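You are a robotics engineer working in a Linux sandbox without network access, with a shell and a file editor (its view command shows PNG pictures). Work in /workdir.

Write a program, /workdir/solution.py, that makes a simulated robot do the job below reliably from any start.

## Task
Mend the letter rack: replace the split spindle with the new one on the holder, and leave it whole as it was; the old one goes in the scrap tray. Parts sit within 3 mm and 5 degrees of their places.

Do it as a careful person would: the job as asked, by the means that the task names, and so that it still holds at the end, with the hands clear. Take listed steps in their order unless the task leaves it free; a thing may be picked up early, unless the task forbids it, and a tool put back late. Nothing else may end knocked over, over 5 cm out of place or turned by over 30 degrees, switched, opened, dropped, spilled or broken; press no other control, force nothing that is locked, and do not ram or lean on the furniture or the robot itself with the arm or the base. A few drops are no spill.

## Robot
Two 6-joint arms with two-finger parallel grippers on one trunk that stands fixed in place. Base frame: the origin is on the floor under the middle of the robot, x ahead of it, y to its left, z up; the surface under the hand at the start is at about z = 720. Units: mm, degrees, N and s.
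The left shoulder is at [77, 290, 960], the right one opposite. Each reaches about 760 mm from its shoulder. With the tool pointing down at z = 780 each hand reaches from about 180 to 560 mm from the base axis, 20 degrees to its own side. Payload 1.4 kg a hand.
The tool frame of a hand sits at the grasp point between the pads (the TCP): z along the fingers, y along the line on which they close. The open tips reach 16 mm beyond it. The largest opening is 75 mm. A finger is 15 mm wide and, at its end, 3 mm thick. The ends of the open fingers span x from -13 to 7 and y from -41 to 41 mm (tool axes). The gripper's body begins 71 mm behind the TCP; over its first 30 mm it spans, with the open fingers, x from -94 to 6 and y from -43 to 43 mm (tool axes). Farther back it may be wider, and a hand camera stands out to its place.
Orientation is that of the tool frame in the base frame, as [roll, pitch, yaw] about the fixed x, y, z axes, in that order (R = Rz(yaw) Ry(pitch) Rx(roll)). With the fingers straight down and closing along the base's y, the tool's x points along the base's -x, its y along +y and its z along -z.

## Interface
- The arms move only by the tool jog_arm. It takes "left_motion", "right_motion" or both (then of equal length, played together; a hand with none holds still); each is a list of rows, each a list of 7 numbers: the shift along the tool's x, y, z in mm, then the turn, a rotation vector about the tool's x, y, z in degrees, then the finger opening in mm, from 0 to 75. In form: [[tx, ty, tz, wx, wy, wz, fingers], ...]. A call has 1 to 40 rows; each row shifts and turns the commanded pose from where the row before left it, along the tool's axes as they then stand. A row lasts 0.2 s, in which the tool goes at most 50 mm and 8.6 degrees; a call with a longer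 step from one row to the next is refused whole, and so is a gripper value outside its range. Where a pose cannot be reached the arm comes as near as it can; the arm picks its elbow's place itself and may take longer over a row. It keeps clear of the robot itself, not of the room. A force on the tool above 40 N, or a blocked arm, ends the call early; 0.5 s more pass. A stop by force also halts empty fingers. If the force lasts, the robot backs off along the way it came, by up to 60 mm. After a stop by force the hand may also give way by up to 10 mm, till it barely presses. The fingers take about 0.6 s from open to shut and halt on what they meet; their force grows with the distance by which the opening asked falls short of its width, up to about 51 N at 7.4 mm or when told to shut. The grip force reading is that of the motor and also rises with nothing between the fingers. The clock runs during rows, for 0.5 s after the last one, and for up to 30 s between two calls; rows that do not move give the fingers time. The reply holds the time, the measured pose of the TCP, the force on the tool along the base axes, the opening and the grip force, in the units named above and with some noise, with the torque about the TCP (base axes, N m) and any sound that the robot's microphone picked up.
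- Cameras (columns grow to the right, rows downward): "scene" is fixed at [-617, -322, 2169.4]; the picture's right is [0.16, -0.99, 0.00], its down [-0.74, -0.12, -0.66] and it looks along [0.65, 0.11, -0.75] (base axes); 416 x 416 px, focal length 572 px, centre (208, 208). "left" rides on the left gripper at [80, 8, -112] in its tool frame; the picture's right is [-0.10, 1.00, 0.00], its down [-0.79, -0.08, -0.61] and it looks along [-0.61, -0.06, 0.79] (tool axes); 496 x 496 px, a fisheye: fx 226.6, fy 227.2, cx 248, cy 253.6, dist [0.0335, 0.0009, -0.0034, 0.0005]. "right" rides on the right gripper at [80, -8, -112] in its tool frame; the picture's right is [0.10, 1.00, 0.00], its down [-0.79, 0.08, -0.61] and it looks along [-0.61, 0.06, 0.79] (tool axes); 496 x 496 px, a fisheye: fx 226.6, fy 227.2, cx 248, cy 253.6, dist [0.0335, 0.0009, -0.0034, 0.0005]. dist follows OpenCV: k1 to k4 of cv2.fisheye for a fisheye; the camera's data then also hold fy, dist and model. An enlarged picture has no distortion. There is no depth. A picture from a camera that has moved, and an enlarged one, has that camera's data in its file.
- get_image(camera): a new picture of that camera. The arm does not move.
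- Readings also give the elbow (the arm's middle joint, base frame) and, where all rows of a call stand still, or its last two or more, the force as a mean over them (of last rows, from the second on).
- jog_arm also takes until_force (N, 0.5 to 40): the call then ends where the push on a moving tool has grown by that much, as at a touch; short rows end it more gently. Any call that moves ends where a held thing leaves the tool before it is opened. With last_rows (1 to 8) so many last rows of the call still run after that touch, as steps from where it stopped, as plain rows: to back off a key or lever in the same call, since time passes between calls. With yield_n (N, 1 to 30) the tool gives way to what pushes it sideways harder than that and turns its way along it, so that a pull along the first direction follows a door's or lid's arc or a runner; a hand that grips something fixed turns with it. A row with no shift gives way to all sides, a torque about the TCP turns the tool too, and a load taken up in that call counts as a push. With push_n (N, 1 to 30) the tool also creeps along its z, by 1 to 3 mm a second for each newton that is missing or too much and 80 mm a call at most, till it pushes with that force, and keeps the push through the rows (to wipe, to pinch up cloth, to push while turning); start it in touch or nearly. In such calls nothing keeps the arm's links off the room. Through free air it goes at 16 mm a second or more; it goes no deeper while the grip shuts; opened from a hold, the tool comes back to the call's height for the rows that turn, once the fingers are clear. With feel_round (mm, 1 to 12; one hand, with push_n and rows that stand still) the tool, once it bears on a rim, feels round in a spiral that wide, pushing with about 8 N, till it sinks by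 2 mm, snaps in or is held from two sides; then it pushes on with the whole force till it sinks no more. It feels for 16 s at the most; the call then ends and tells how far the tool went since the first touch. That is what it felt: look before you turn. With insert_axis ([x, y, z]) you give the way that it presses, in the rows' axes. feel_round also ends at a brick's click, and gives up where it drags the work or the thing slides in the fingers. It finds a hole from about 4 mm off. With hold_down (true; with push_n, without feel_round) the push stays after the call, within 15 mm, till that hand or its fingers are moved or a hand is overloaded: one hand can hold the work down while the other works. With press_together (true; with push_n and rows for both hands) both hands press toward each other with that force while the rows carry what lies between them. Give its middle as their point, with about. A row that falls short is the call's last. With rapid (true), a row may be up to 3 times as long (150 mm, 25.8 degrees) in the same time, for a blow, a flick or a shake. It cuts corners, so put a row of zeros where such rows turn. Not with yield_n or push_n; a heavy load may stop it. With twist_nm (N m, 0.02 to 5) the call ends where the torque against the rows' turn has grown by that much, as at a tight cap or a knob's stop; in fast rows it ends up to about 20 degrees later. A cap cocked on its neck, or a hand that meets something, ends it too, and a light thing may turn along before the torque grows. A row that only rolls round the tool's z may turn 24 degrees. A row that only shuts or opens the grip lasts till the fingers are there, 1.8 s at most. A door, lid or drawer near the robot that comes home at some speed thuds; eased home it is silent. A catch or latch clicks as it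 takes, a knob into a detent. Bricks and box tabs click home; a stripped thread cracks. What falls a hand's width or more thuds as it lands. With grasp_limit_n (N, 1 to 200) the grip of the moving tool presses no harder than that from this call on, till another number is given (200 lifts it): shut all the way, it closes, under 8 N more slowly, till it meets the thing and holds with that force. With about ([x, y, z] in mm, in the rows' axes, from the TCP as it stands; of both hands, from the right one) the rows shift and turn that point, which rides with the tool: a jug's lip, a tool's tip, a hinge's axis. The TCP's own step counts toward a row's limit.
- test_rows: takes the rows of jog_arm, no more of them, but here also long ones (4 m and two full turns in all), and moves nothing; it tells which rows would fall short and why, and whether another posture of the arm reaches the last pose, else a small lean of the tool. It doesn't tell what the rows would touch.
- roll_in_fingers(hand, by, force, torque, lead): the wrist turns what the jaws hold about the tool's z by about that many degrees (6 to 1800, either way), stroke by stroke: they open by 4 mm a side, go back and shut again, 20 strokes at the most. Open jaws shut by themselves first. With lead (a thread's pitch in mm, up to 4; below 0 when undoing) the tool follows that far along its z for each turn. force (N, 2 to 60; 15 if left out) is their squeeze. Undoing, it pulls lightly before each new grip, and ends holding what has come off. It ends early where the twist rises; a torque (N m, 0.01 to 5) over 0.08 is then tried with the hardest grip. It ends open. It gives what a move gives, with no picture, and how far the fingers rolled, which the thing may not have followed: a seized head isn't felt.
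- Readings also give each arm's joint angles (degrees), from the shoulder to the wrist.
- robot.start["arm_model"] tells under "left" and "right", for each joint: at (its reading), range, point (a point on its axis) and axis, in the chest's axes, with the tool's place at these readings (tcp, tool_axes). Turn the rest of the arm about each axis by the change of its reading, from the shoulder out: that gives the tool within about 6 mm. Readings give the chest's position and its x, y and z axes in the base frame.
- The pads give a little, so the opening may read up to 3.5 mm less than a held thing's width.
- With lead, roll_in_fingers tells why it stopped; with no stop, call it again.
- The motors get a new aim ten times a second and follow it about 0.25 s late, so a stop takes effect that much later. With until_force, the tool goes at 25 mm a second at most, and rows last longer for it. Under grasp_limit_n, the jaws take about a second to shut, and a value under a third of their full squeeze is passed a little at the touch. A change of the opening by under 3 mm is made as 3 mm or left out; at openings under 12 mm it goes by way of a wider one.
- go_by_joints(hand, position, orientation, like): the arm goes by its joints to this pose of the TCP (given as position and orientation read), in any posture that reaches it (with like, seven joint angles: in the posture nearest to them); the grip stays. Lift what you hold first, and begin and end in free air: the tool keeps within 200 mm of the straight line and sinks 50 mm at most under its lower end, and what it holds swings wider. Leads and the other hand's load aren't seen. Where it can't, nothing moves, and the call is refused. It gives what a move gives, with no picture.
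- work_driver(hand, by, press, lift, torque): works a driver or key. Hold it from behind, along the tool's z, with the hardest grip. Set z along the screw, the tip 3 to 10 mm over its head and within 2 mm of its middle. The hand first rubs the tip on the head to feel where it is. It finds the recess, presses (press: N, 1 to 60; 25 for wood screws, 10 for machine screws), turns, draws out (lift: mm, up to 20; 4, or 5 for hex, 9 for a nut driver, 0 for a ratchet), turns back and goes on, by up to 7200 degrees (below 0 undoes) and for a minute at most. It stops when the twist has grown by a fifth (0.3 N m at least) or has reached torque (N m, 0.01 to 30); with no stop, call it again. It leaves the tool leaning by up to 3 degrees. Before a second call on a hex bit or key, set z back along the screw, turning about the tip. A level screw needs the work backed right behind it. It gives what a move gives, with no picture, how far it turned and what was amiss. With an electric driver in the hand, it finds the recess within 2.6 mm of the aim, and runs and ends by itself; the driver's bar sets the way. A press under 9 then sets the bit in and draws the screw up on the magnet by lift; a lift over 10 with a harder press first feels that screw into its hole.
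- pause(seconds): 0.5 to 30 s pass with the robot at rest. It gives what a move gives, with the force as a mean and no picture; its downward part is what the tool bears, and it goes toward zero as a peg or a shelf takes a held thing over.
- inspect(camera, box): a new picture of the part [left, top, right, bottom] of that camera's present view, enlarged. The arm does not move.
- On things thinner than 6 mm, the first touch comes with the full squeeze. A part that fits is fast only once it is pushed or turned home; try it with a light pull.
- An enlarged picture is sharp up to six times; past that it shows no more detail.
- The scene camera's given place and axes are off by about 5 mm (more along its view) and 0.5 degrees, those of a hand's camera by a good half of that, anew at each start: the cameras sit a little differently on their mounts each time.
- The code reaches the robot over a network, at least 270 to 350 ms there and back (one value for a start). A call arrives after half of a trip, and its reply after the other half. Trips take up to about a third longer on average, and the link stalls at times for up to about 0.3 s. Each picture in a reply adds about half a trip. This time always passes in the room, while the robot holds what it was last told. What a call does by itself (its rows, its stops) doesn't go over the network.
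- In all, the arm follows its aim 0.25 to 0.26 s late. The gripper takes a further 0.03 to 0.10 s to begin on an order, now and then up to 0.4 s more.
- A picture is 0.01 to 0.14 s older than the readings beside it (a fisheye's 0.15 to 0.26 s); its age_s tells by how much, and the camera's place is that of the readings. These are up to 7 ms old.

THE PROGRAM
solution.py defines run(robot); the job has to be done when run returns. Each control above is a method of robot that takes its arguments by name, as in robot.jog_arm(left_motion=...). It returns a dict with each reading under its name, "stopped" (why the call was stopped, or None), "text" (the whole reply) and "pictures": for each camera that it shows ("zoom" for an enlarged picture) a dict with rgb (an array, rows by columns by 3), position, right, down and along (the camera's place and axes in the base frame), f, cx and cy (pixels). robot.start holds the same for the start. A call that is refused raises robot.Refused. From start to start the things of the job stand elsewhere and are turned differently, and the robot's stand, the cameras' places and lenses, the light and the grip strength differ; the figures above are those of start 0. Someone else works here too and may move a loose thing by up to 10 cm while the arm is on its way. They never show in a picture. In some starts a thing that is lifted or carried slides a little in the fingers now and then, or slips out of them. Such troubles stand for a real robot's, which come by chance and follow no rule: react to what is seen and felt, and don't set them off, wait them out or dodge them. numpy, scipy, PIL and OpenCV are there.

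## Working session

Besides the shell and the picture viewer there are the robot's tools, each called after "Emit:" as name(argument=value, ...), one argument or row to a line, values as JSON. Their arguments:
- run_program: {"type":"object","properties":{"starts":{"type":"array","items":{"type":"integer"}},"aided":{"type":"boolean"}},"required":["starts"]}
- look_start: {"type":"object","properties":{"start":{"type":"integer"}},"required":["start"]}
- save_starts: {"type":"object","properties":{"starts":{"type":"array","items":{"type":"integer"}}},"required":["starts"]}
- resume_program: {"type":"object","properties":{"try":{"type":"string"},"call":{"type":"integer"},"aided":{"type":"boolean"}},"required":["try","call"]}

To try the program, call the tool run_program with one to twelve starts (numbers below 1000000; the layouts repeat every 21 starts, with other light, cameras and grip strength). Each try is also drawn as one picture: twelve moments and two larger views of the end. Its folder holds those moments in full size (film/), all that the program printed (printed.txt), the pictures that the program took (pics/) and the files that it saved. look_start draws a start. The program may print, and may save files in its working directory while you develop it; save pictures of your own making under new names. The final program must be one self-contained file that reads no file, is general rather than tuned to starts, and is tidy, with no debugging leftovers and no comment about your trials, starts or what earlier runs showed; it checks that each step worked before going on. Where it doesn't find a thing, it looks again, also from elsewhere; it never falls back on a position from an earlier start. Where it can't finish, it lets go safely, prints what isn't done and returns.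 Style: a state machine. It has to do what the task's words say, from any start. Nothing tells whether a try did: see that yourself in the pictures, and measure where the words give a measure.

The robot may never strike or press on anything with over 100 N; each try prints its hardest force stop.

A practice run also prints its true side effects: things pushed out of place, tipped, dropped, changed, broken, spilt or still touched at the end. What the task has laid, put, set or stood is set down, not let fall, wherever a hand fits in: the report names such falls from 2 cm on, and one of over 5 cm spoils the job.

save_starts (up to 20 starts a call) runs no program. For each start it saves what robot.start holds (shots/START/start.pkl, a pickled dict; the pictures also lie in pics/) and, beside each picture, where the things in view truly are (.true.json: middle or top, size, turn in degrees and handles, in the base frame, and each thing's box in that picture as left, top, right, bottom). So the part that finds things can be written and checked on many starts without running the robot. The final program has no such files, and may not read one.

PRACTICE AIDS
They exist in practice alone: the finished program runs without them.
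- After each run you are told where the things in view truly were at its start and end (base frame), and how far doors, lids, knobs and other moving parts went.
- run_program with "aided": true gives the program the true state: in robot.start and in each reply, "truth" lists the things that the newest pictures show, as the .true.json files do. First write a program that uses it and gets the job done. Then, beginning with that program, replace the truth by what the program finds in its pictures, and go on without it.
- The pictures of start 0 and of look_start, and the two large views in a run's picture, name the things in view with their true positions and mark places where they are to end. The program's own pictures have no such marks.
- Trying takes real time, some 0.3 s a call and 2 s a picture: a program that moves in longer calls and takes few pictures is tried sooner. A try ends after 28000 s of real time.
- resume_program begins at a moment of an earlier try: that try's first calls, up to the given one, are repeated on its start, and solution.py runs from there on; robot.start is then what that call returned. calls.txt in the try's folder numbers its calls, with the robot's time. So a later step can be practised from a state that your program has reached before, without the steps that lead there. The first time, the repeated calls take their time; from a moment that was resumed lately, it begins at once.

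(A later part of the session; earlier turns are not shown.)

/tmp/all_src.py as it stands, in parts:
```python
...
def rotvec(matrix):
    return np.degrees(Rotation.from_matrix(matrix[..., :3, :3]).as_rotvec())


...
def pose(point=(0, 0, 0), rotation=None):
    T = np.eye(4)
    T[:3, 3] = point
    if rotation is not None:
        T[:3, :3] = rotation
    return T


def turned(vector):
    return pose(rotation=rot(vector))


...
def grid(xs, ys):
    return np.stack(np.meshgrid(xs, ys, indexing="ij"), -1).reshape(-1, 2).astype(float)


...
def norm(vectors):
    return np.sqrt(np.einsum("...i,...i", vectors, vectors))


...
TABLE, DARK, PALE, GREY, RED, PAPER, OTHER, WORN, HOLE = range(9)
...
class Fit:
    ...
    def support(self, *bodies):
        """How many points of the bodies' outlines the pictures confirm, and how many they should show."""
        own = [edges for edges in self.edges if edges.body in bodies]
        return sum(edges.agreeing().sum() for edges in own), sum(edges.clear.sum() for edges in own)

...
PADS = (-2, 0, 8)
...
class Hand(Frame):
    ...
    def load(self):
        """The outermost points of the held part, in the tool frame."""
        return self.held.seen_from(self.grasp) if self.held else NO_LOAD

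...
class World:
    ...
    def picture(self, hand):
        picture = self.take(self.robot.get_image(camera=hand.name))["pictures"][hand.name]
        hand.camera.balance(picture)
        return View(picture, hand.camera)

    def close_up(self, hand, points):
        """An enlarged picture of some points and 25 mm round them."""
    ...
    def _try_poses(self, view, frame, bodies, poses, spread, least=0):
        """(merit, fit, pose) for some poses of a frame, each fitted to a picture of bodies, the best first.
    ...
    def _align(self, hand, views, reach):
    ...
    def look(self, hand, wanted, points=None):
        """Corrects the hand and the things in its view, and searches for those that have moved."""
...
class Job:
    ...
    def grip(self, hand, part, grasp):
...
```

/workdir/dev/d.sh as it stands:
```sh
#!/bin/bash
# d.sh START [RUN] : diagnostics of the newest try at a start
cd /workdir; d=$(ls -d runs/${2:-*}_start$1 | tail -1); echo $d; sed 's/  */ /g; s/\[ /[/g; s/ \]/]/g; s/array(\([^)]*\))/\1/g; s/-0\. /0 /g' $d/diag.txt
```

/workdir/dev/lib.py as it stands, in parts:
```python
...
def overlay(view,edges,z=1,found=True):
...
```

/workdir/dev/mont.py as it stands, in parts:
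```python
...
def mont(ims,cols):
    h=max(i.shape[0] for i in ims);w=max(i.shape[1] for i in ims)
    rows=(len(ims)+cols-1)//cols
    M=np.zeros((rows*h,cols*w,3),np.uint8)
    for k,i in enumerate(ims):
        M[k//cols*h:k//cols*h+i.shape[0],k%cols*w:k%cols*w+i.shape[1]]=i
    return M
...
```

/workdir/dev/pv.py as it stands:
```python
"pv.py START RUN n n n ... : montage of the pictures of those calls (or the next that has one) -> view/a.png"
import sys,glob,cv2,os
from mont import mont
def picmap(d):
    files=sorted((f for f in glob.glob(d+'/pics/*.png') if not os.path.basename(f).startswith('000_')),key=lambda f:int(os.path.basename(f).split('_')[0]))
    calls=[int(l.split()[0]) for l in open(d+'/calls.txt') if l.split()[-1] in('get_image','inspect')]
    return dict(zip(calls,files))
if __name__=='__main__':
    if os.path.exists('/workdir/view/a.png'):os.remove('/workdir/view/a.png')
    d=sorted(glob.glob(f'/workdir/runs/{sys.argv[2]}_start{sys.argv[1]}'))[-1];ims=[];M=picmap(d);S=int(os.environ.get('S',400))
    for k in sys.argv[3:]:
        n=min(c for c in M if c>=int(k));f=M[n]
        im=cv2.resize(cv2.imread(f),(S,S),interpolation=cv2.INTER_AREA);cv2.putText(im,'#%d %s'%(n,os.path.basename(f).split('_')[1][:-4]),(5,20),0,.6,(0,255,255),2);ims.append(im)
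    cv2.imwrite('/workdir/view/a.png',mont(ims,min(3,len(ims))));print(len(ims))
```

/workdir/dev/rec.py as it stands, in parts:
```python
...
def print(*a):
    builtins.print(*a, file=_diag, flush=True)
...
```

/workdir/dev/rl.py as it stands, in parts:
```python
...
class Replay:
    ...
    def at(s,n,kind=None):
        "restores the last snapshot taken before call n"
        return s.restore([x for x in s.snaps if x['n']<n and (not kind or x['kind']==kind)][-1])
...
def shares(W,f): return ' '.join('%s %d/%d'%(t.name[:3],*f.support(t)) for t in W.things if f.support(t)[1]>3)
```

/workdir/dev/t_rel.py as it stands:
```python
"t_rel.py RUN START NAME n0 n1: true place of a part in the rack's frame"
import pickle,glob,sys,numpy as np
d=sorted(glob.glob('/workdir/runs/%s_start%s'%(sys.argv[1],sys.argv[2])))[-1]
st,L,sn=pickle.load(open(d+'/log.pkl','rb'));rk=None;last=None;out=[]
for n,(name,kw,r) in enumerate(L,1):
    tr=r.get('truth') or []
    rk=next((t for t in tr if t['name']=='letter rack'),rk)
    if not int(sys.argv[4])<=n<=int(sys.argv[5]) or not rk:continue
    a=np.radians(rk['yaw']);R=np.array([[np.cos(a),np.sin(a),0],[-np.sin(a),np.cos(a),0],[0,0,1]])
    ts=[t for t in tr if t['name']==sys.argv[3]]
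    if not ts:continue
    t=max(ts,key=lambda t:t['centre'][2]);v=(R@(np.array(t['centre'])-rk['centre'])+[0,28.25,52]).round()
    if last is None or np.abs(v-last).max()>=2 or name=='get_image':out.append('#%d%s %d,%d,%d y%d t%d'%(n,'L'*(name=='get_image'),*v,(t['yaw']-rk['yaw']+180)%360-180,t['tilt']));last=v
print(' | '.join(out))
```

```bash
cd /workdir; bash dev/d.sh 82 030 | awk '/FIT_FINIAL/{n++} n>=2' | cut -c1-250 | grep -v 'lift None\|settle' | head -70
```

```text
FIT_FINIAL finial
 transfer finial ('l t46 az-6 q6 -7 room17', 'grasp', [2.6, 1.5, 23.4], 36)
 #446 travel l t46 az-6 q6 -7 room25 [380. 306. 869.] off [0.4 -1.4 -0.9]
 #448 look l d[0.3 -1.4 1.3] e[1.3 -0.9 0.8 -1.5 0.9 -0.8] rac0.7 tra0.7 rai0.4 fin0.4 fin0.6(3) spl0.5
 #451 look lz d[-0.7 2.8 -2.] e[0.8 -0.4 0.6 -1.3 1. -0.9] rac0.7 tra0.8 fin0.1 fin0.8 spl0.3
 #461 ['stopped in row 1 (left hand): the force on the tool passed its limit at 42 N (the readings are from after the stop); the commanded pose is now the measured one']
 trouble: stopped in row 1 (left hand): the force on the tool passed its limit at 42 N (the readings are from after the stop); the commanded pose is now the measured one
FIT_FINIAL finial
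 transfer finial ('l t46 az-6 q6 -6 room17', 'grasp', [2.6, 1.5, 23.4], 36)
 #466 travel l t46 az-6 q6 -6 room24 [378. 305. 869.] off [-0.1 0.3 -4.]
 #468 locate l finial ('0.64', 85, [399.1, 300.8, 728.1], -83, 82)
 #468 look l d[-0.5 -1.2 0.9] e[0.8 -0.7 0.7 -1.1 0.5 -0.6] rac0.7 tra0.7 rai0.6 fin0.7 fin0.6 spl0.4
 #471 look lz d[-0.7 1.1 -1.] e[0.6 -0.6 0.6 -0.9 0.6 -0.6] rac0.6 tra0.7 fin0.4 fin0.9 spl0.2
 #485 ['stopped in row 1 (left hand): the force on the tool passed its limit at 48 N (the readings are from after the stop); the commanded pose is now the measured one']
 trouble: stopped in row 1 (left hand): the force on the tool passed its limit at 48 N (the readings are from after the stop); the commanded pose is now the measured one
FIT_FINIAL finial
 transfer finial ('l t46 az-7 q6 -8 room17', 'grasp', [2.6, 1.5, 23.4], 36)
 #490 travel l t46 az-7 q6 -8 room24 [376. 305. 869.] off [-1.6 -0.2 -4.6]
 #493 locate l finial ('0.68', 83, [420.9, 292.4, 728.1], -87, 82)
 #493 look l d[0.4 -1.1 0.8] e[0.7 -0.7 0.7 -1.1 0.4 -0.5] rac0.7 tra0.7 rai0.7 fin0.7 fin0.7(24) spl0.4
 #496 look lz d[-0.9 1.3 -1.6] e[0.5 -0.5 0.6 -0.9 0.6 -0.5] rac0.5 tra0.8 fin0.5 fin0.7 spl0.3
 #508 ['stopped in row 1 (left hand): the force on the tool passed its limit at 43 N (the readings are from after the stop); the commanded pose is now the measured one']
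 trouble: stopped in row 1 (left hand): the force on the tool passed its limit at 43 N (the readings are from after the stop); the commanded pose is now the measured one
FIT_FINIAL finial
 transfer finial ('l t46 az-11 q6 -10 room22', 'grasp', [2.6, 1.5, 23.4], 36)
 #513 travel l t46 az-11 q6 -10 room29 [399. 297. 869.] off [-0.1 0.4 -0.6]
 #514 look l d[0.2 -1. 1.] e[0.6 -0.7 0.6 -0.9 0.4 -0.4] rac0.7 tra0.8 rai0.6 fin0.6 fin0.5 spl0.4
 #517 look lz d[-0.6 0.6 -1.7] e[0.7 -0.4 0.5 -0.8 0.7 -0.5] rac0.7 tra0.8 fin0.6 fin0.9 spl0.3
 #538 look lz d[0.4 -0.5 0.8] e[0.9 -0.6 0.5 -0.7 1. -0.8] rac0.6 tra0.8 fin0.4 fin0.6 spl0.2 held 40/62 grip [-0.4 0.4 0.1] [0.1 0.1 0.1]
 #541 travel l t35 az33 q6 -103 room15 [510. 26. 874.] off [1.3 1.2 -1.1]
 #542 look l d[-2.5 -2.7 -1.8] e[1.3 -0.2 0.4 -0.5 1.1 -0.5] rac0.8 hol0.6 tra0.8 fin0.5 spl0.3 held 17/30 grip [-0.7 0.6 0.2] [0.1 0. 0.1]
 #545 look lz d[-0.4 -0.9 -0.9] e[1.5 0 0.4 -0.6 1.5 -0.5] rac0.9 hol0.6 tra0.8 rai0.9 fin0.7 spl0.4 held 45/62 grip [-0.8 0.7 0.3] [0.1 0 0.1]
 #557 lower 10.8 gap 19.5 18:1.1/0.3/-2 18:0.4/0.3/-0 16:0.7/0.3/0 14:1.4/0.4/1 12:1.4/0.5/2 11:0.8/0.8/3 11:1.1/0.8/5 0:0.2/0.0/8
 #558 push l 4 moved [-0.9 -1.3 -0.8] F [-0.3 0.2 5.7]
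 #565 lower 10.2 gap 19.5 11:2.0/0.9/3 11:2.1/1.0/6 11:1.9/0.9/8 11:1.8/0.8/11 10:1.8/0.8/13 -0:0.2/0.0/15
 #576 look lz d[-0.6 -1.4 -0.1] e[1.7 0.1 0.3 -0.6 1.6 -0.6] rac0.9 hol0.6 tra0.8 rai0.9 fin0.7 spl0.5 held 48/65 grip [-0.9 0.7 0.5] [0.1 -0.1 0.1]
 #587 lower 10.7 gap 19.5 17:0.6/0.3/-6 17:0.7/0.5/-4 16:0.5/0.5/-3 15:0.2/0.6/-1 14:0.3/0.6/0 11:0.6/0.2/-0 11:0.9/0.4/2 11:0.9/0.4/5 -0:0.4/0.3/7
 #588 push l 4 moved [-0.5 -0.7 -1.1] F [-0.4 -0.1 4.9]
 #595 lower 10.1 gap 19.5 10:0.7/1.3/3 10:1.4/1.0/6 10:1.4/0.9/8 10:1.1/0.9/11 10:0.5/0.7/13 0:0.2/0.1/16
 #605 look lz d[-0.1 -0.1 0.2] e[1.7 0.1 0.2 -0.5 1.7 -0.5] rac1.0 hol0.7 tra0.8 rai0.9 fin0.7 spl0.4 held 47/61 grip [-1.1 0.8 0.8] [0.1 -0.2 0.1]
 #615 lower 10.4 gap 19.5 15:0.5/0.4/-5 15:1.1/0.6/-2 14:1.5/0.3/-1 13:3.0/0.6/1 11:0.9/0.5/1 11:0.8/0.5/3 11:0.8/0.5/5 -0:0.8/0.3/8
 #616 push l 4 moved [-0.7 -0.8 -0.6] F [0.2 0.2 4.7]
 #623 lower 10.0 gap 19.5 11:1.8/0.9/4 11:1.7/0.9/6 11:2.5/0.9/8 10:2.2/0.9/11 10:2.0/0.8/13 10:1.9/0.8/15
 #634 look lz d[0.3 0.7 -0.4] e[1.7 0.2 0.1 -0.4 1.7 -0.6] rac1.0 hol0.6 tra0.8 rai0.9 fin0.7 spl0.3 held 44/61 grip [-1.2 0.7 1.] [0.1 -0.2 0.1]
 #649 lower 9.7 gap 19.5 16:1.5/0.1/-7 17:1.2/0.0/-4 18:1.4/0.4/-0 16:2.6/0.6/1 13:1.0/0.6/-0 12:0.4/0.3/1 10:0.3/0.3/2 10:0.4/0.4/4 10:0.3/0.7/6 -0:0.6/0.1/9
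 #650 push l 4 moved [-1. -0.6 -0.6] F [-0.6 1.8 4.5]
 #657 lower 8.8 gap 19.5 10:1.4/1.1/4 10:1.2/0.8/6 9:2.4/0.9/8 9:0.5/0.8/10 9:1.7/0.8/13 0:0.6/0.2/15
 #667 look lz d[-0.2 -0.3 0.3] e[1.7 0.2 0.1 -0.4 1.7 -0.6] rac0.9 hol0.7 tra0.8 rai0.9 fin0.7 spl0.5 held 41/59 grip [-1.3 0.7 1.2] [0.1 -0.3 0.1]
 #682 lower 9.7 gap 19.5 18:0.8/0.5/-2 17:1.9/0.8/-0 16:1.0/0.4/1 12:0.6/0.2/-0 11:1.3/0.3/1 10:0.7/0.3/3 10:0.3/0.3/5 -0:0.3/0.3/7
 #683 push l 4 moved [-0.4 0. -0.8] F [-0.7 0.9 4.2]
 #690 lower 9.4 gap 19.5 10:1.3/0.8/4 10:1.3/0.9/6 10:1.1/0.6/8 10:1.1/0.7/11 9:0.9/0.6/13 -0:0.1/0.1/16
 #701 look lz d[-0.3 -0.6 -0.2] e[1.7 0.2 0.1 -0.4 1.6 -0.6] rac1.0 hol0.6 tra0.8 rai0.9 fin0.7 spl0.5 held 47/63 grip [-1.4 0.8 1.4] [0.1 -0.3 0.1]
 #712 lower 9.4 gap 19.5 18:0.2/0.3/-4 18:1.6/0.6/-2 16:0.9/0.6/-1 16:0.6/0.3/1 14:0.5/0.3/1 12:0.5/0.4/2 10:0.3/0.4/2 10:0.4/0.3/5 9:0.3/0.4/7 -0:0.4/0.3/9
 #713 push l 4 moved [-1. -1. -0.9] F [-1.3 -0.1 5.4]
 #720 lower 8.6 gap 19.5 10:1.9/0.8/4 9:1.6/0.9/6 10:2.4/1.2/9 9:1.7/0.8/11 9:1.9/0.6/14 -1:0.1/0.1/15
 #730 look lz d[-0.5 -0.4 -0.2] e[1.8 0.2 0.1 -0.4 1.6 -0.6] rac1.0 hol0.6 tra0.8 rai0.9 fin0.7 spl0.4 held 46/65 grip [-1.5 0.8 1.6] [0.1 -0.3 0.1]
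 #739 lower 8.1 gap 19.5 13:0.9/0.6/-5 13:0.9/0.3/-3 12:0.7/0.4/-1 11:0.8/0.6/0 8:0.8/0.3/-1 8:0.7/0.3/2 8:1.0/0.4/4
 trouble: the finial stops 8 mm from its seat
FIT_FINIAL finial
 #743 travel l t36 az32 q6 -104 room14 [509. 25. 876.] off [-0.8 -0.8 -9.5]
 #744 look l d[0.6 1. 0.5] e[1.7 0.1 0.1 -0.4 1.5 -0.5] rac0.9 hol0.6 tra0.8 fin0.6 spl0.4 held 20/28 grip [-1.5 0.7 1.8] [0.1 -0.4 0.1]
 #747 look lz d[0.2 0.3 0.5] e[1.7 0.1 0.1 -0.3 1.7 -0.5] rac1.0 hol0.6 tra0.8 rai0.7 fin0.6 spl0.5 held 41/62 grip [-1.8 0.7 2.1] [0.1 -0.4 0.1]
 #760 lower 9.1 gap 19.5 23:0.3/0.2/1 22:1.7/0.3/3 19:0.1/0.1/2 17:0.4/0.2/3 15:0.2/0.3/4 13:0.3/0.4/4 10:0.6/0.4/3 9:0.4/0.4/5 9:0.5/0.5/8 -0:0.7/0.6/10
 #761 push l 4 moved [-0.9 -0.8 -0.7] F [-0.2 0.5 2.4]
 #768 lower 9.0 gap 19.5 10:1.8/0.8/4 10:1.8/0.8/7 9:1.6/0.6/9 9:1.7/0.7/11 9:1.5/0.6/13 -0:0.1/0.0/16
 #777 look lz d[-0.3 -0.3 -1.1] e[1.7 0.2 0.1 -0.4 1.7 -0.5] rac1.0 hol0.6 tra0.8 rai0.9 fin0.7 spl0.4 held 46/62 grip [-1.8 0.7 2.2] [0.2 -0.3 0.1]
 #787 lower 8.5 gap 19.2 15:1.8/0.5/1 11:0.3/0.3/-0 10:0.3/0.4/1 10:1.7/0.6/4 8:0.7/0.4/4 8:1.4/0.3/6 9:1.5/0.7/9
 #788 push l 4 moved [-1.4 -1.3 -1.1] F [0.5 -0.5 3.7]
 #795 lower 8.1 gap 19.2 9:2.4/0.6/4 8:2.4/0.6/6 8:2.2/0.9/8 8:2.0/0.9/11 8:2.3/0.8/13 8:1.9/0.7/16
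 #805 look lz d[-0.3 -0.6 0.3] e[1.8 0.2 0.1 -0.4 1.7 -0.5] rac0.9 hol0.6 tra0.8 rai0.8 fin0.7 spl0.3 held 45/61 grip [-1.8 0.7 2.2] [0.2 -0.3 0.1]
```

```bash
cd /workdir/dev; python3 - <<'EOF'
import pickle,glob,numpy as np
st,L,sn=pickle.load(open('/workdir/runs/030_start82/log.pkl','rb'));last=None
for n,(name,kw,r) in enumerate(L,1):
    f=[t for t in r.get('truth') or [] if t['name']=='ball finial' and t['centre'][1]>200 and t['centre'][2]<760]
    if f and n<545:
        v=np.array([*f[0]['centre'],f[0]['yaw'],f[0]['tilt']])
        if last is None or np.abs(v-last).max()>1.5:print(n,name,v);last=v
EOF
cat > t_ov.py <<'EOF'
"t_ov.py START RUN n.. : overlays only, S px each"
from rl import *
start,run=int(sys.argv[1]),sys.argv[2];R=Replay(start,run);W=R.W;ims=[];S=int(os.environ.get('S',600))
for n in map(int,sys.argv[3:]):
    h,wanted,pts=R.at(n+1,'look');f=W.look(h,wanted,pts)
    vs=[]
    for e in f.edges:
        if e.view not in vs:vs.append(e.view)
    print(n,shares(W,f))
    for v in vs if os.environ.get('ALL') else vs[-1:]:ims+= [cv2.resize(overlay(v,f.edges,2),(S,S),interpolation=3)]
cv2.imwrite('/workdir/view/%s.png'%os.environ.get('O','a'),mont(ims,int(os.environ.get('C',2))))
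EOF
python3 t_ov.py 82 030 451 471 517 545; bash d.sh 82 030 | sed -n '/#448/,/#461/p' | cut -c1-200
```

```text
60 jog_arm [474. 206. 759.   2.   1.]
63 jog_arm [473. 206. 757.   2.   1.]
67 jog_arm [473. 207. 754.   2.   1.]
68 jog_arm [473. 207. 750.   2.   1.]
69 jog_arm [473. 207. 747.   2.   1.]
70 jog_arm [473. 207. 745.   2.   1.]
72 jog_arm [474. 206. 741.   2.   1.]
73 jog_arm [473. 207. 738.   2.   1.]
74 jog_arm [473. 207. 736.   2.   1.]
75 jog_arm [472. 207. 733.   2.   1.]
406 jog_arm [470. 208. 734.   2.   0.]
407 jog_arm [471. 208. 737.   2.   0.]
408 jog_arm [474. 208. 741.   2.   0.]
411 jog_arm [384. 305. 732. -60. 151.]
485 jog_arm [ 407.  300.  730. -119.   77.]
486 pause [ 407.  298.  730. -128.   76.]
530 jog_arm [ 412.  298.  731. -125.   77.]
532 jog_arm [ 410.  299.  731. -126.   76.]
533 jog_arm [ 407.  298.  731. -127.   75.]
534 jog_arm [ 408.  298.  733. -127.   75.]
535 jog_arm [ 410.  298.  736. -126.   76.]
536 jog_arm [ 411.  297.  739. -126.   76.]
451 rac 65/92 tra 115/142 fin 2/12 fin 75/90 spl 15/46
471 rac 67/113 tra 108/149 rai 1/5 fin 10/21 fin 82/90 spl 10/42
517 rac 62/90 tra 108/138 rai 0/4 fin 14/21 fin 82/88 spl 13/42
545 rac 260/273 hol 38/58 tra 76/97 rai 32/32 fin 46/62 spl 20/43
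 #448 look l d[0.3 -1.4 1.3] e[1.3 -0.9 0.8 -1.5 0.9 -0.8] rac0.7 tra0.7 rai0.4 fin0.4 fin0.6(3) spl0.5
 #451 look lz d[-0.7 2.8 -2.] e[0.8 -0.4 0.6 -1.3 1. -0.9] rac0.7 tra0.8 fin0.1 fin0.8 spl0.3
 #453 settle 2 [0.2 0.6 21.6] [0.2 0. 0.4]
 #461 ['stopped in row 1 (left hand): the force on the tool passed its limit at 42 N (the readings are from after the stop); the commanded pose is now the measured one']
```

View /workdir/view/a.png

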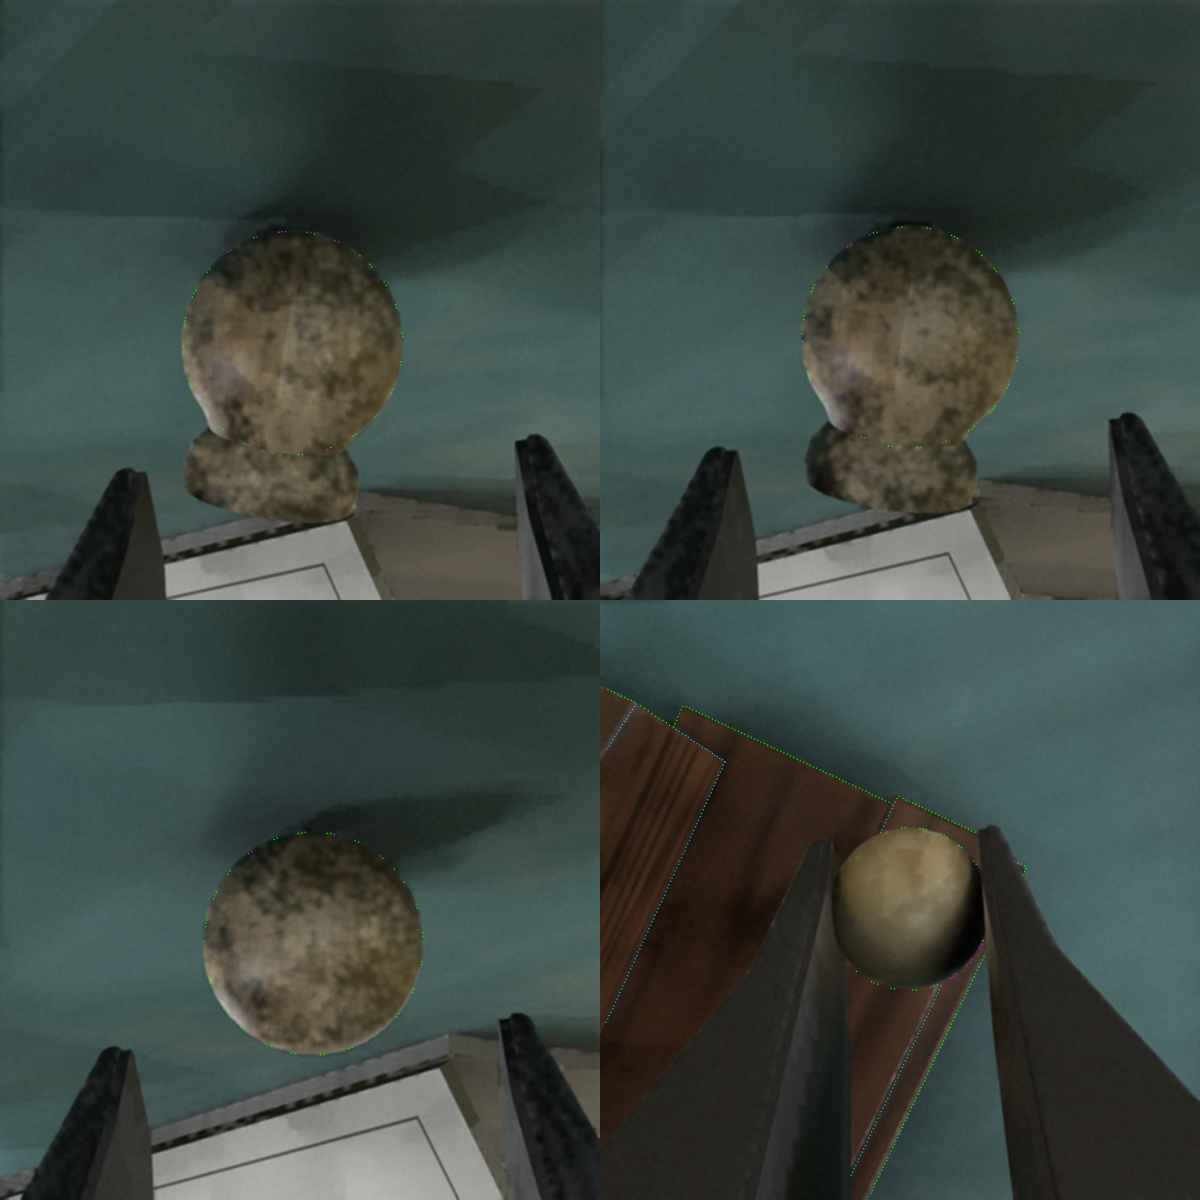

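```bash
cd /workdir; bash dev/d.sh 82 030 | awk '/PULL_FINIAL/{n++} n>=2' | sed '/LIFT_RAIL/q' | cut -c1-250; cd dev; python3 - <<'EOF'
import pickle,glob,numpy as np
st,L,sn=pickle.load(open('/workdir/runs/030_start82/log.pkl','rb'));last=None
for n,(name,kw,r) in enumerate(L,1):
    f=[(*t['centre'],t['yaw'],t['tilt']) for t in r.get('truth') or [] if t['name']=='ball finial' and np.linalg.norm(np.subtract(t['centre'],[472,207,733]))>8]
    if f and 105<n<412:
        v=np.array(f[0])
        if last is None or np.abs(v-last).max()>3.5:print(n,name,v);last=v
EOF
```

```text
PULL_FINIAL finial
 #86 travel l t30 az0 q6 -5 room22 [300. 320. 1060.] off [0.3 -0.5 -1.4]
 #88 travel r t34 az75 q6 47 room25 [465. 15. 872.] off [0.7 -0.3 0.9]
 #89 look r d[1.3 -0.3 0.3] e[-1.5 0.5 -0.6 3.7 1.3 3.2] rac0.9 hol0.4 tra0.7 new0.0 rai0.9 fin0.7 fin0.8 spl0.7 spi0.7
 #92 look rz d[0 0. 0.3] e[-1.5 0.5 -0.7 3.8 1.2 3.3] rac0.9 hol0.2 tra0.7 new0.0 rai1.0 fin0.7 spl0.8 spi0.9 spi0.8
 #93 settle 1 [0.4 0.5 14.8] [0.2 0 0.]
 #102 lower 0.3 gap 0.0 12:0.5/0.2/2 9:0.5/0.3/1 8:0.7/0.2/3 5:0.2/0.2/3 3:0.3/0.2/3 1:0.9/0.2/3 1:1.6/0.5/6 0:2.2/1.0/8 0:0.1/0.1/11
 #103 travel l t26 az-95 q6 85 room12 [510. 26. 873.] off [-0.2 3. 1.9]
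 #105 look l d[-1.2 1.4 -1.1] e[1.3 -0.5 0.8 -1.4 1.3 -1.1] rac0.8 tra0.9 rai0.8 fin0.6
 #108 look lz d[-0.4 -0.9 -0.4] e[1.5 -0.6 0.8 -1.4 1.7 -1.1] rac0.9 tra0.8 rai0.9 fin0.9
 #113 settle 5 [-0.4 0 21.6] [-0.1 0.4 -0.]
 #117 settle 3 [-0.1 0 -1.] [-0.3 -0.1 -0.1]
 #119 push l 5 moved [0. -1.3 1.4] F [1.7 -0.4 -3.7] r 9 moved [-0.3 -0.8 -2.3] F [1. -0.4 8.1]
 #120 ['heard: pop']
 #120 push l 7 moved [6. -9.9 25.5] F [0.2 -0.4 0.1] r 12 moved [-0.3 -1.2 -2.3] F [-0.1 0. 7.]
 #121 lift None gap 19.5 
 #125 look lz d[-0.7 -1.2 0.] e[1.8 -0.7 0.8 -1.3 2.2 -0.9] rac0.9 tra0.8 rai0.9 fin0.7 fin0.6 held 42/66 grip [-0.8 -0.2 -0.9] [0 45.1 -0.]
PARK finial
 trouble: there is no free way for the right hand
PARK finial
 trouble: there is no free way for the right hand
PARK finial
 trouble: there is no free way for the right hand
PARK finial
 #133 travel l t23 az10 q6 29 room48 [395. 322. 874.] off [-1. -2.7 -3.1]
 #134 look l d[2.6 -2.4 4.1] e[2. -1.1 0.5 -1.3 1.6 -1.] rac0.8 tra0.8 fin0.8 fin0.6 held 22/36 grip [-0.7 -0.3 -1.] [0 45.1 0.]
 #137 look lz d[0.6 0.6 -0.9] e[1.9 -0.9 0.4 -1.5 1.6 -1.] rac0.8 tra0.8 fin0.8 fin0.5 held 72/149 grip [-0.4 -0.1 -1.2] [0. 44.9 -0.]
 #139 settle 2 [-0.2 0.6 23.1] [0. -0.2 0.3]
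 #150 lower 3.0 gap 19.5 22:0.8/0.3/1 19:0.2/0.2/1 16:0.4/0.2/1 14:0.5/0.3/1 12:0.7/0.2/1 10:0.9/0.2/1 7:0.3/0.2/1 5:0.7/0.3/1 3:0.5/0.3/2 3:0.3/0.3/5 -0:0.2/0.1/7
 #157 locate l finial ('0.75', 100, [403.8, 301.1, 728.1], -82, 82)
 #157 look lz d[0.1 0.7 -1.3] e[1.7 -0.5 0.3 -1.6 1.4 -0.9] rac0.7 tra0.8 fin0.9 fin0.8(26)
LIFT_RAIL rail
106 jog_arm [514.  32. 823.   4.   0.]
120 jog_arm [521.  24. 849.   4.   5.]
121 jog_arm [519.  24. 845.   4.   4.]
132 jog_arm [517.  24. 860.   4.   4.]
133 jog_arm [397. 327. 868. -28.  44.]
135 jog_arm [397. 330. 756. -28.  44.]
141 jog_arm [395. 331. 751. -28.  44.]
143 jog_arm [395. 332. 746. -28.  44.]
145 jog_arm [396. 332. 741. -28.  44.]
147 jog_arm [395. 331. 736. -28.  44.]
152 jog_arm [383. 305. 732. -60. 151.]
408 jog_arm [474. 208. 741.   2.   0.]
411 jog_arm [472. 208. 863.   2.   0.]
```

```bash
cd /workdir/dev; cat > t_125.py <<'EOF'
from rl import *
start,run,n=int(sys.argv[1]),sys.argv[2],int(sys.argv[3]);R=Replay(start,run);W=R.W;ims=[]
h,wanted,pts=R.at(n+1,'look')
views=[W.picture(h),W.close_up(h,pts)];f=W._align(h,views,8);print(shares(W,f));v=views[1]
ims+=[np.uint8(np.clip(v.rgb*2,0,255))[:,:,::-1],overlay(v,f.edges,2),np.uint8(255*v.shares[...,[TABLE,DARK,PALE]])]
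slides = [pose([x, 0, z]) for x, z in grid((-6, 0, 6), (-6, 0, 6))]
swings = [turned([0, way * angle, 0]) for angle in (10, 20, 30, 45, 60, 75, 90, 120, 150) for way in (1, -1)]
poses = [pose(PADS) @ change @ pose(-np.array(PADS)) @ h.grip.local for change in slides + swings]
res=W._try_poses(v, h.grip, [h.held], poses, (4, 1, 4, 2, 8, 2), 30)
for m,f2,T in res[:12]:print('%.2f'%m,f2.support(h.held)[1],T[:3,3].round(1),rotvec(T).round())
h.grip.local=res[0][2];ims.append(overlay(v,res[0][1].edges,2))
cv2.imwrite('/workdir/view/a.png',mont([cv2.resize(i,(560,560),interpolation=3) for i in ims],2))
EOF
python3 t_125.py 82 030 125
```

```text
rac 84/91 tra 57/65 rai 56/58 fin 9/9 fin 0/30
0.52 54 [-2.9 -0.1  7.1] [-0. 45.  0.]
0.50 56 [-2.8 -0.1  7.1] [-0. 75.  0.]
```

View /workdir/view/a.png

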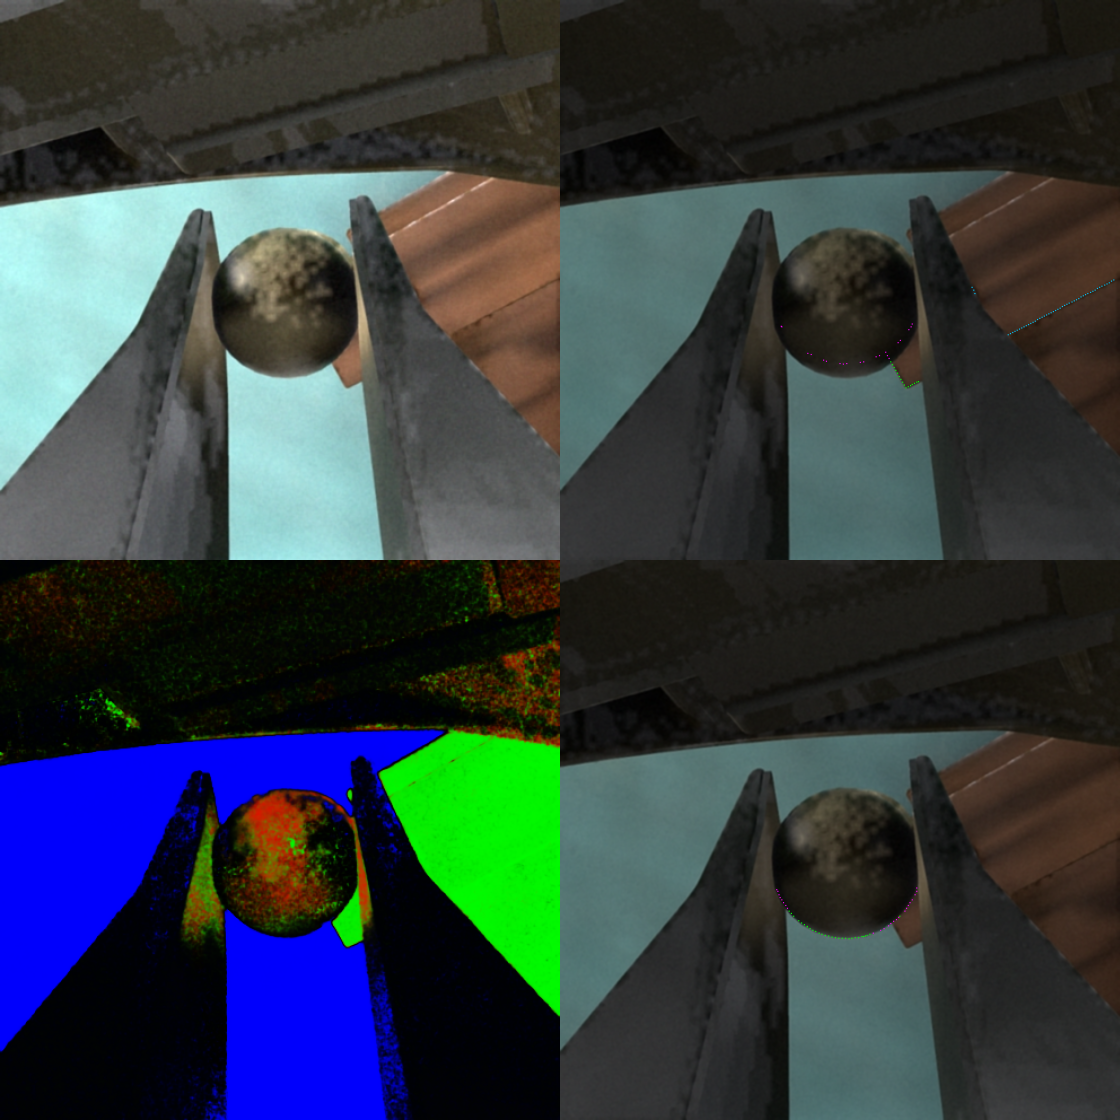

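```bash
cd /workdir/dev; ALL=1 S=640 python3 t_ov.py 88 030 364 396; python3 t_rel.py 030 68 "ball finial" 400 620 | cut -c1-2500; bash d.sh 68 030 | sed -n '/FIT_FINIAL/,$p' | grep look | cut -c1-200
```

```text
364 rac 214/528 hol 57/132 rai 167/309 fin 12/19 spi 2/9
396 rac 256/386 hol 49/53 rai 128/216 fin 3/5
#400 7,154,13 y1 t0 | #402L 7,154,13 y1 t0 | #405L 7,154,13 y1 t0 | #413 8,154,17 y1 t1 | #414 7,154,20 y1 t0 | #415L 7,154,20 y1 t0 | #417 10,154,143 y1 t1 | #418 -53,85,146 y144 t11 | #419 -69,0,145 y-151 t1 | #420L -69,0,145 y-151 t1 | #421 -70,0,126 y-150 t0 | #422L -70,0,126 y-150 t0 | #425 -72,-2,126 y-150 t0 | #427 -70,0,123 y-149 t1 | #429 -72,-2,125 y-149 t0 | #432 -71,-1,121 y-149 t1 | #435 -72,0,116 y-149 t1 | #436 -72,0,114 y-149 t1 | #437 -72,-1,112 y-149 t1 | #453 -71,2,114 y-150 t1 | #456 -71,-1,118 y-150 t1 | #457L -71,-1,118 y-150 t1 | #460 -74,0,119 y-150 t1 | #463 -75,1,117 y-150 t1 | #465 -75,1,114 y-150 t1 | #466 -75,1,110 y-150 t1 | #470 -75,1,106 y-150 t1 | #472 -75,0,104 y-150 t1 | #482L -74,0,103 y-150 t0 | #487L -74,0,103 y-150 t0 | #490L -74,0,103 y-150 t0 | #506L -74,0,103 y-150 t0 | #508 57,-133,143 y15 t0 | #509 73,-2,143 y0 t1 | #510L 73,-2,143 y0 t1 | #511 72,-1,130 y0 t2 | #512L 72,-1,130 y0 t2 | #514 73,2,129 y0 t1 | #516 72,3,127 y0 t1 | #517 73,2,124 y0 t1 | #518 72,3,121 y0 t1 | #519 72,3,119 y0 t1 | #520 73,2,115 y0 t1 | #521 74,2,113 y0 t1 | #526 72,3,112 y0 t1 | #537 74,2,112 y0 t1 | #538 75,0,115 y0 t1 | #539 74,2,114 y0 t1 | #541L 74,2,115 y0 t1 | #547 72,2,116 y0 t1 | #548 70,3,116 y0 t0 | #549 72,2,112 y0 t0 | #565 74,2,112 y0 t1 | #566 72,3,115 y0 t0 | #567 74,2,115 y0 t1 | #568 74,3,117 y0 t1 | #569L 74,3,117 y0 t1 | #574 73,2,115 y0 t0 | #575 73,1,113 y0 t0 | #591 77,0,112 y0 t1 | #592 75,1,113 y0 t1 | #594 74,0,116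 y0 t1 | #595L 74,0,116 y0 t1 | #598 72,2,118 y0 t1 | #601 74,0,117 y0 t1 | #606 71,2,117 y0 t0 | #607 72,2,114 y0 t0 | #608 73,1,112 y0 t0 | #609 74,0,110 y0 t0 | #610 74,0,108 y0 t0 | #611 74,0,105 y0 t1 | #619 -75,1,103 y-150 t0
 #403 look r d[0.5 -0.9 2.8] e[0.3 0.1 -0.5 1.5 0.7 0.3] rac0.9 hol0.8 tra0.8 new0.8 rai0.9 fin0.8 spi0.6 spi0.6
 #406 look rz d[0.1 -0.1 0.] e[0.2 0.2 -0.4 1.5 0.5 0.3] rac0.9 new0.9 rai0.9 fin0.8 spi0.6 spi0.8
 #416 look rz d[-0.1 -0.1 -0.6] e[0.2 0.3 -0.5 1.5 0.6 0.3] rac0.7 fin0.8 held 93/114 grip [0.1 0.3 0.1] [-0.1 -0.1 -0.]
 #420 look r d[-1.5 2.3 -0.8] e[0.5 0.4 -0.5 1.5 0.4 0.6] rac0.8 hol0.8 tra0.8 rai0.7 fin0.7 spl0.4 held 27/33 grip [0.2 0.3 0.3] [-0.2 -0.4 -0.1]
 #423 look rz d[-0.4 0.5 -0.1] e[0.6 0.4 -0.5 1.5 0.6 0.6] rac0.5 hol0.8 tra0.8 rai0.9 fin0.8 spl0.3 held 86/98 grip [0. 0.3 0.3] [-0.1 0.1 -0.1]
 #458 look rz d[-1.2 2.3 -0.] e[0.9 0.4 -0.5 1.5 0.6 0.6] rac0.4 hol0.8 tra0.8 rai0.9 fin0.9 spl0.3 held 103/114 grip [0 0.3 0.4] [-0.1 0.3 -0.1]
 #483 look rz d[0.9 -1.8 -0.6] e[0.7 0.5 -0.5 1.4 0.6 0.7] rac0.3 hol0.7 tra0.8 rai0.9 fin0.9 spl0.2
 #488 look l d[0. -0.6 -0.2] e[-1.3 0.6 -0.6 3.4 -0.3 -2.] rac0.9 tra0.8 rai0.8 fin0.7 fin0.9 spl0.8 spi0.8 spi0.8
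 #491 look lz d[-0.2 0.6 1.2] e[-1.3 0.4 -0.5 3.6 -0.2 -2.] rac0.9 tra0.8 rai0.7 fin0.7 fin1.0 spl0.5
 #507 look lz d[-0.4 -0.6 -1.2] e[-1.3 0.6 -0.5 3.4 -0.3 -2.] rac0.9 tra0.8 rai0.5 fin0.6 fin0.8 spl0.4 held 105/131 grip [-0.3 0.5 0.5] [-0.2 -0.3 -0.]
 #510 look l d[1.4 1.1 -0.7] e[-1.5 0.6 -0.4 3.3 -0.3 -2.2] rac0.9 hol0.8 tra0.9 new0.7 rai0.9 fin0.9 fin0.5 spi0.5 spi0.8 held 15/28 grip [-0.4 0.6 0.8] [-0.2 -1.5 -0.]
 #513 look lz d[0. 0.2 -0.] e[-1.6 0.5 -0.2 3.2 -0.4 -2.2] rac0.9 hol0.8 tra0.9 new0.8 rai0.9 fin0.9 fin0.8 spi0.8 spi0.8 held 104/126 grip [-0.5 0.6 0.5] [-0.1 0.2 -0.]
 #542 look lz d[-0.5 -0.2 -0.3] e[-1.4 0.5 -0.1 3.1 -0.2 -2.2] rac0.8 hol0.8 tra0.8 new0.7 rai0.9 fin0.8 fin0.9 spi0.8 spi0.8 held 111/126 grip [-0.5 0.6 0.5] [0 0.5 -0.]
 #570 look lz d[-0.8 -1. 0.5] e[-1.3 0.4 -0.1 3.1 -0.2 -2.1] rac0.9 hol0.8 tra0.8 new0.8 rai1.0 fin0.8 fin0.8 spi0.9 spi0.8 held 107/124 grip [-0.6 0.6 0.6] [0.1 0.7 -0.]
 #596 look lz d[-0.1 -0.2 -0.7] e[-1.3 0.5 -0.1 2.9 -0.3 -2.1] rac0.9 hol0.7 tra0.8 new0.8 rai1.0 fin0.8 fin0.9 spi0.9 spi0.7 held 107/118 grip [-0.6 0.6 0.6] [0.1 0.6 -0.]
 #624 look lz d[0.9 0.2 0.4] e[-1.4 0.6 -0.3 3.2 -0.4 -2.3] rac0.9 hol0.8 tra0.9 new0.7 rai0.9 fin0.8 fin0.9 spi0.9 spi0.6
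 #628 look l d[-1.2 -1.3 -1.1] e[-1.3 0.6 -0.2 3.2 -0.4 -2.2] rac0.9 hol0.6 tra0.5 new0.9 rai0.8 fin0.7 fin0.8 spi0.6 spi0.8
 #633 look lz d[1.2 1.7 0.4] e[-1.5 0.5 0 3. -0.3 -2.3] rac0.9 hol0.9 tra0.7 new0.7 rai0.9 fin0.8 fin0.9 spl0.6 spi0.9 spi0.7
```

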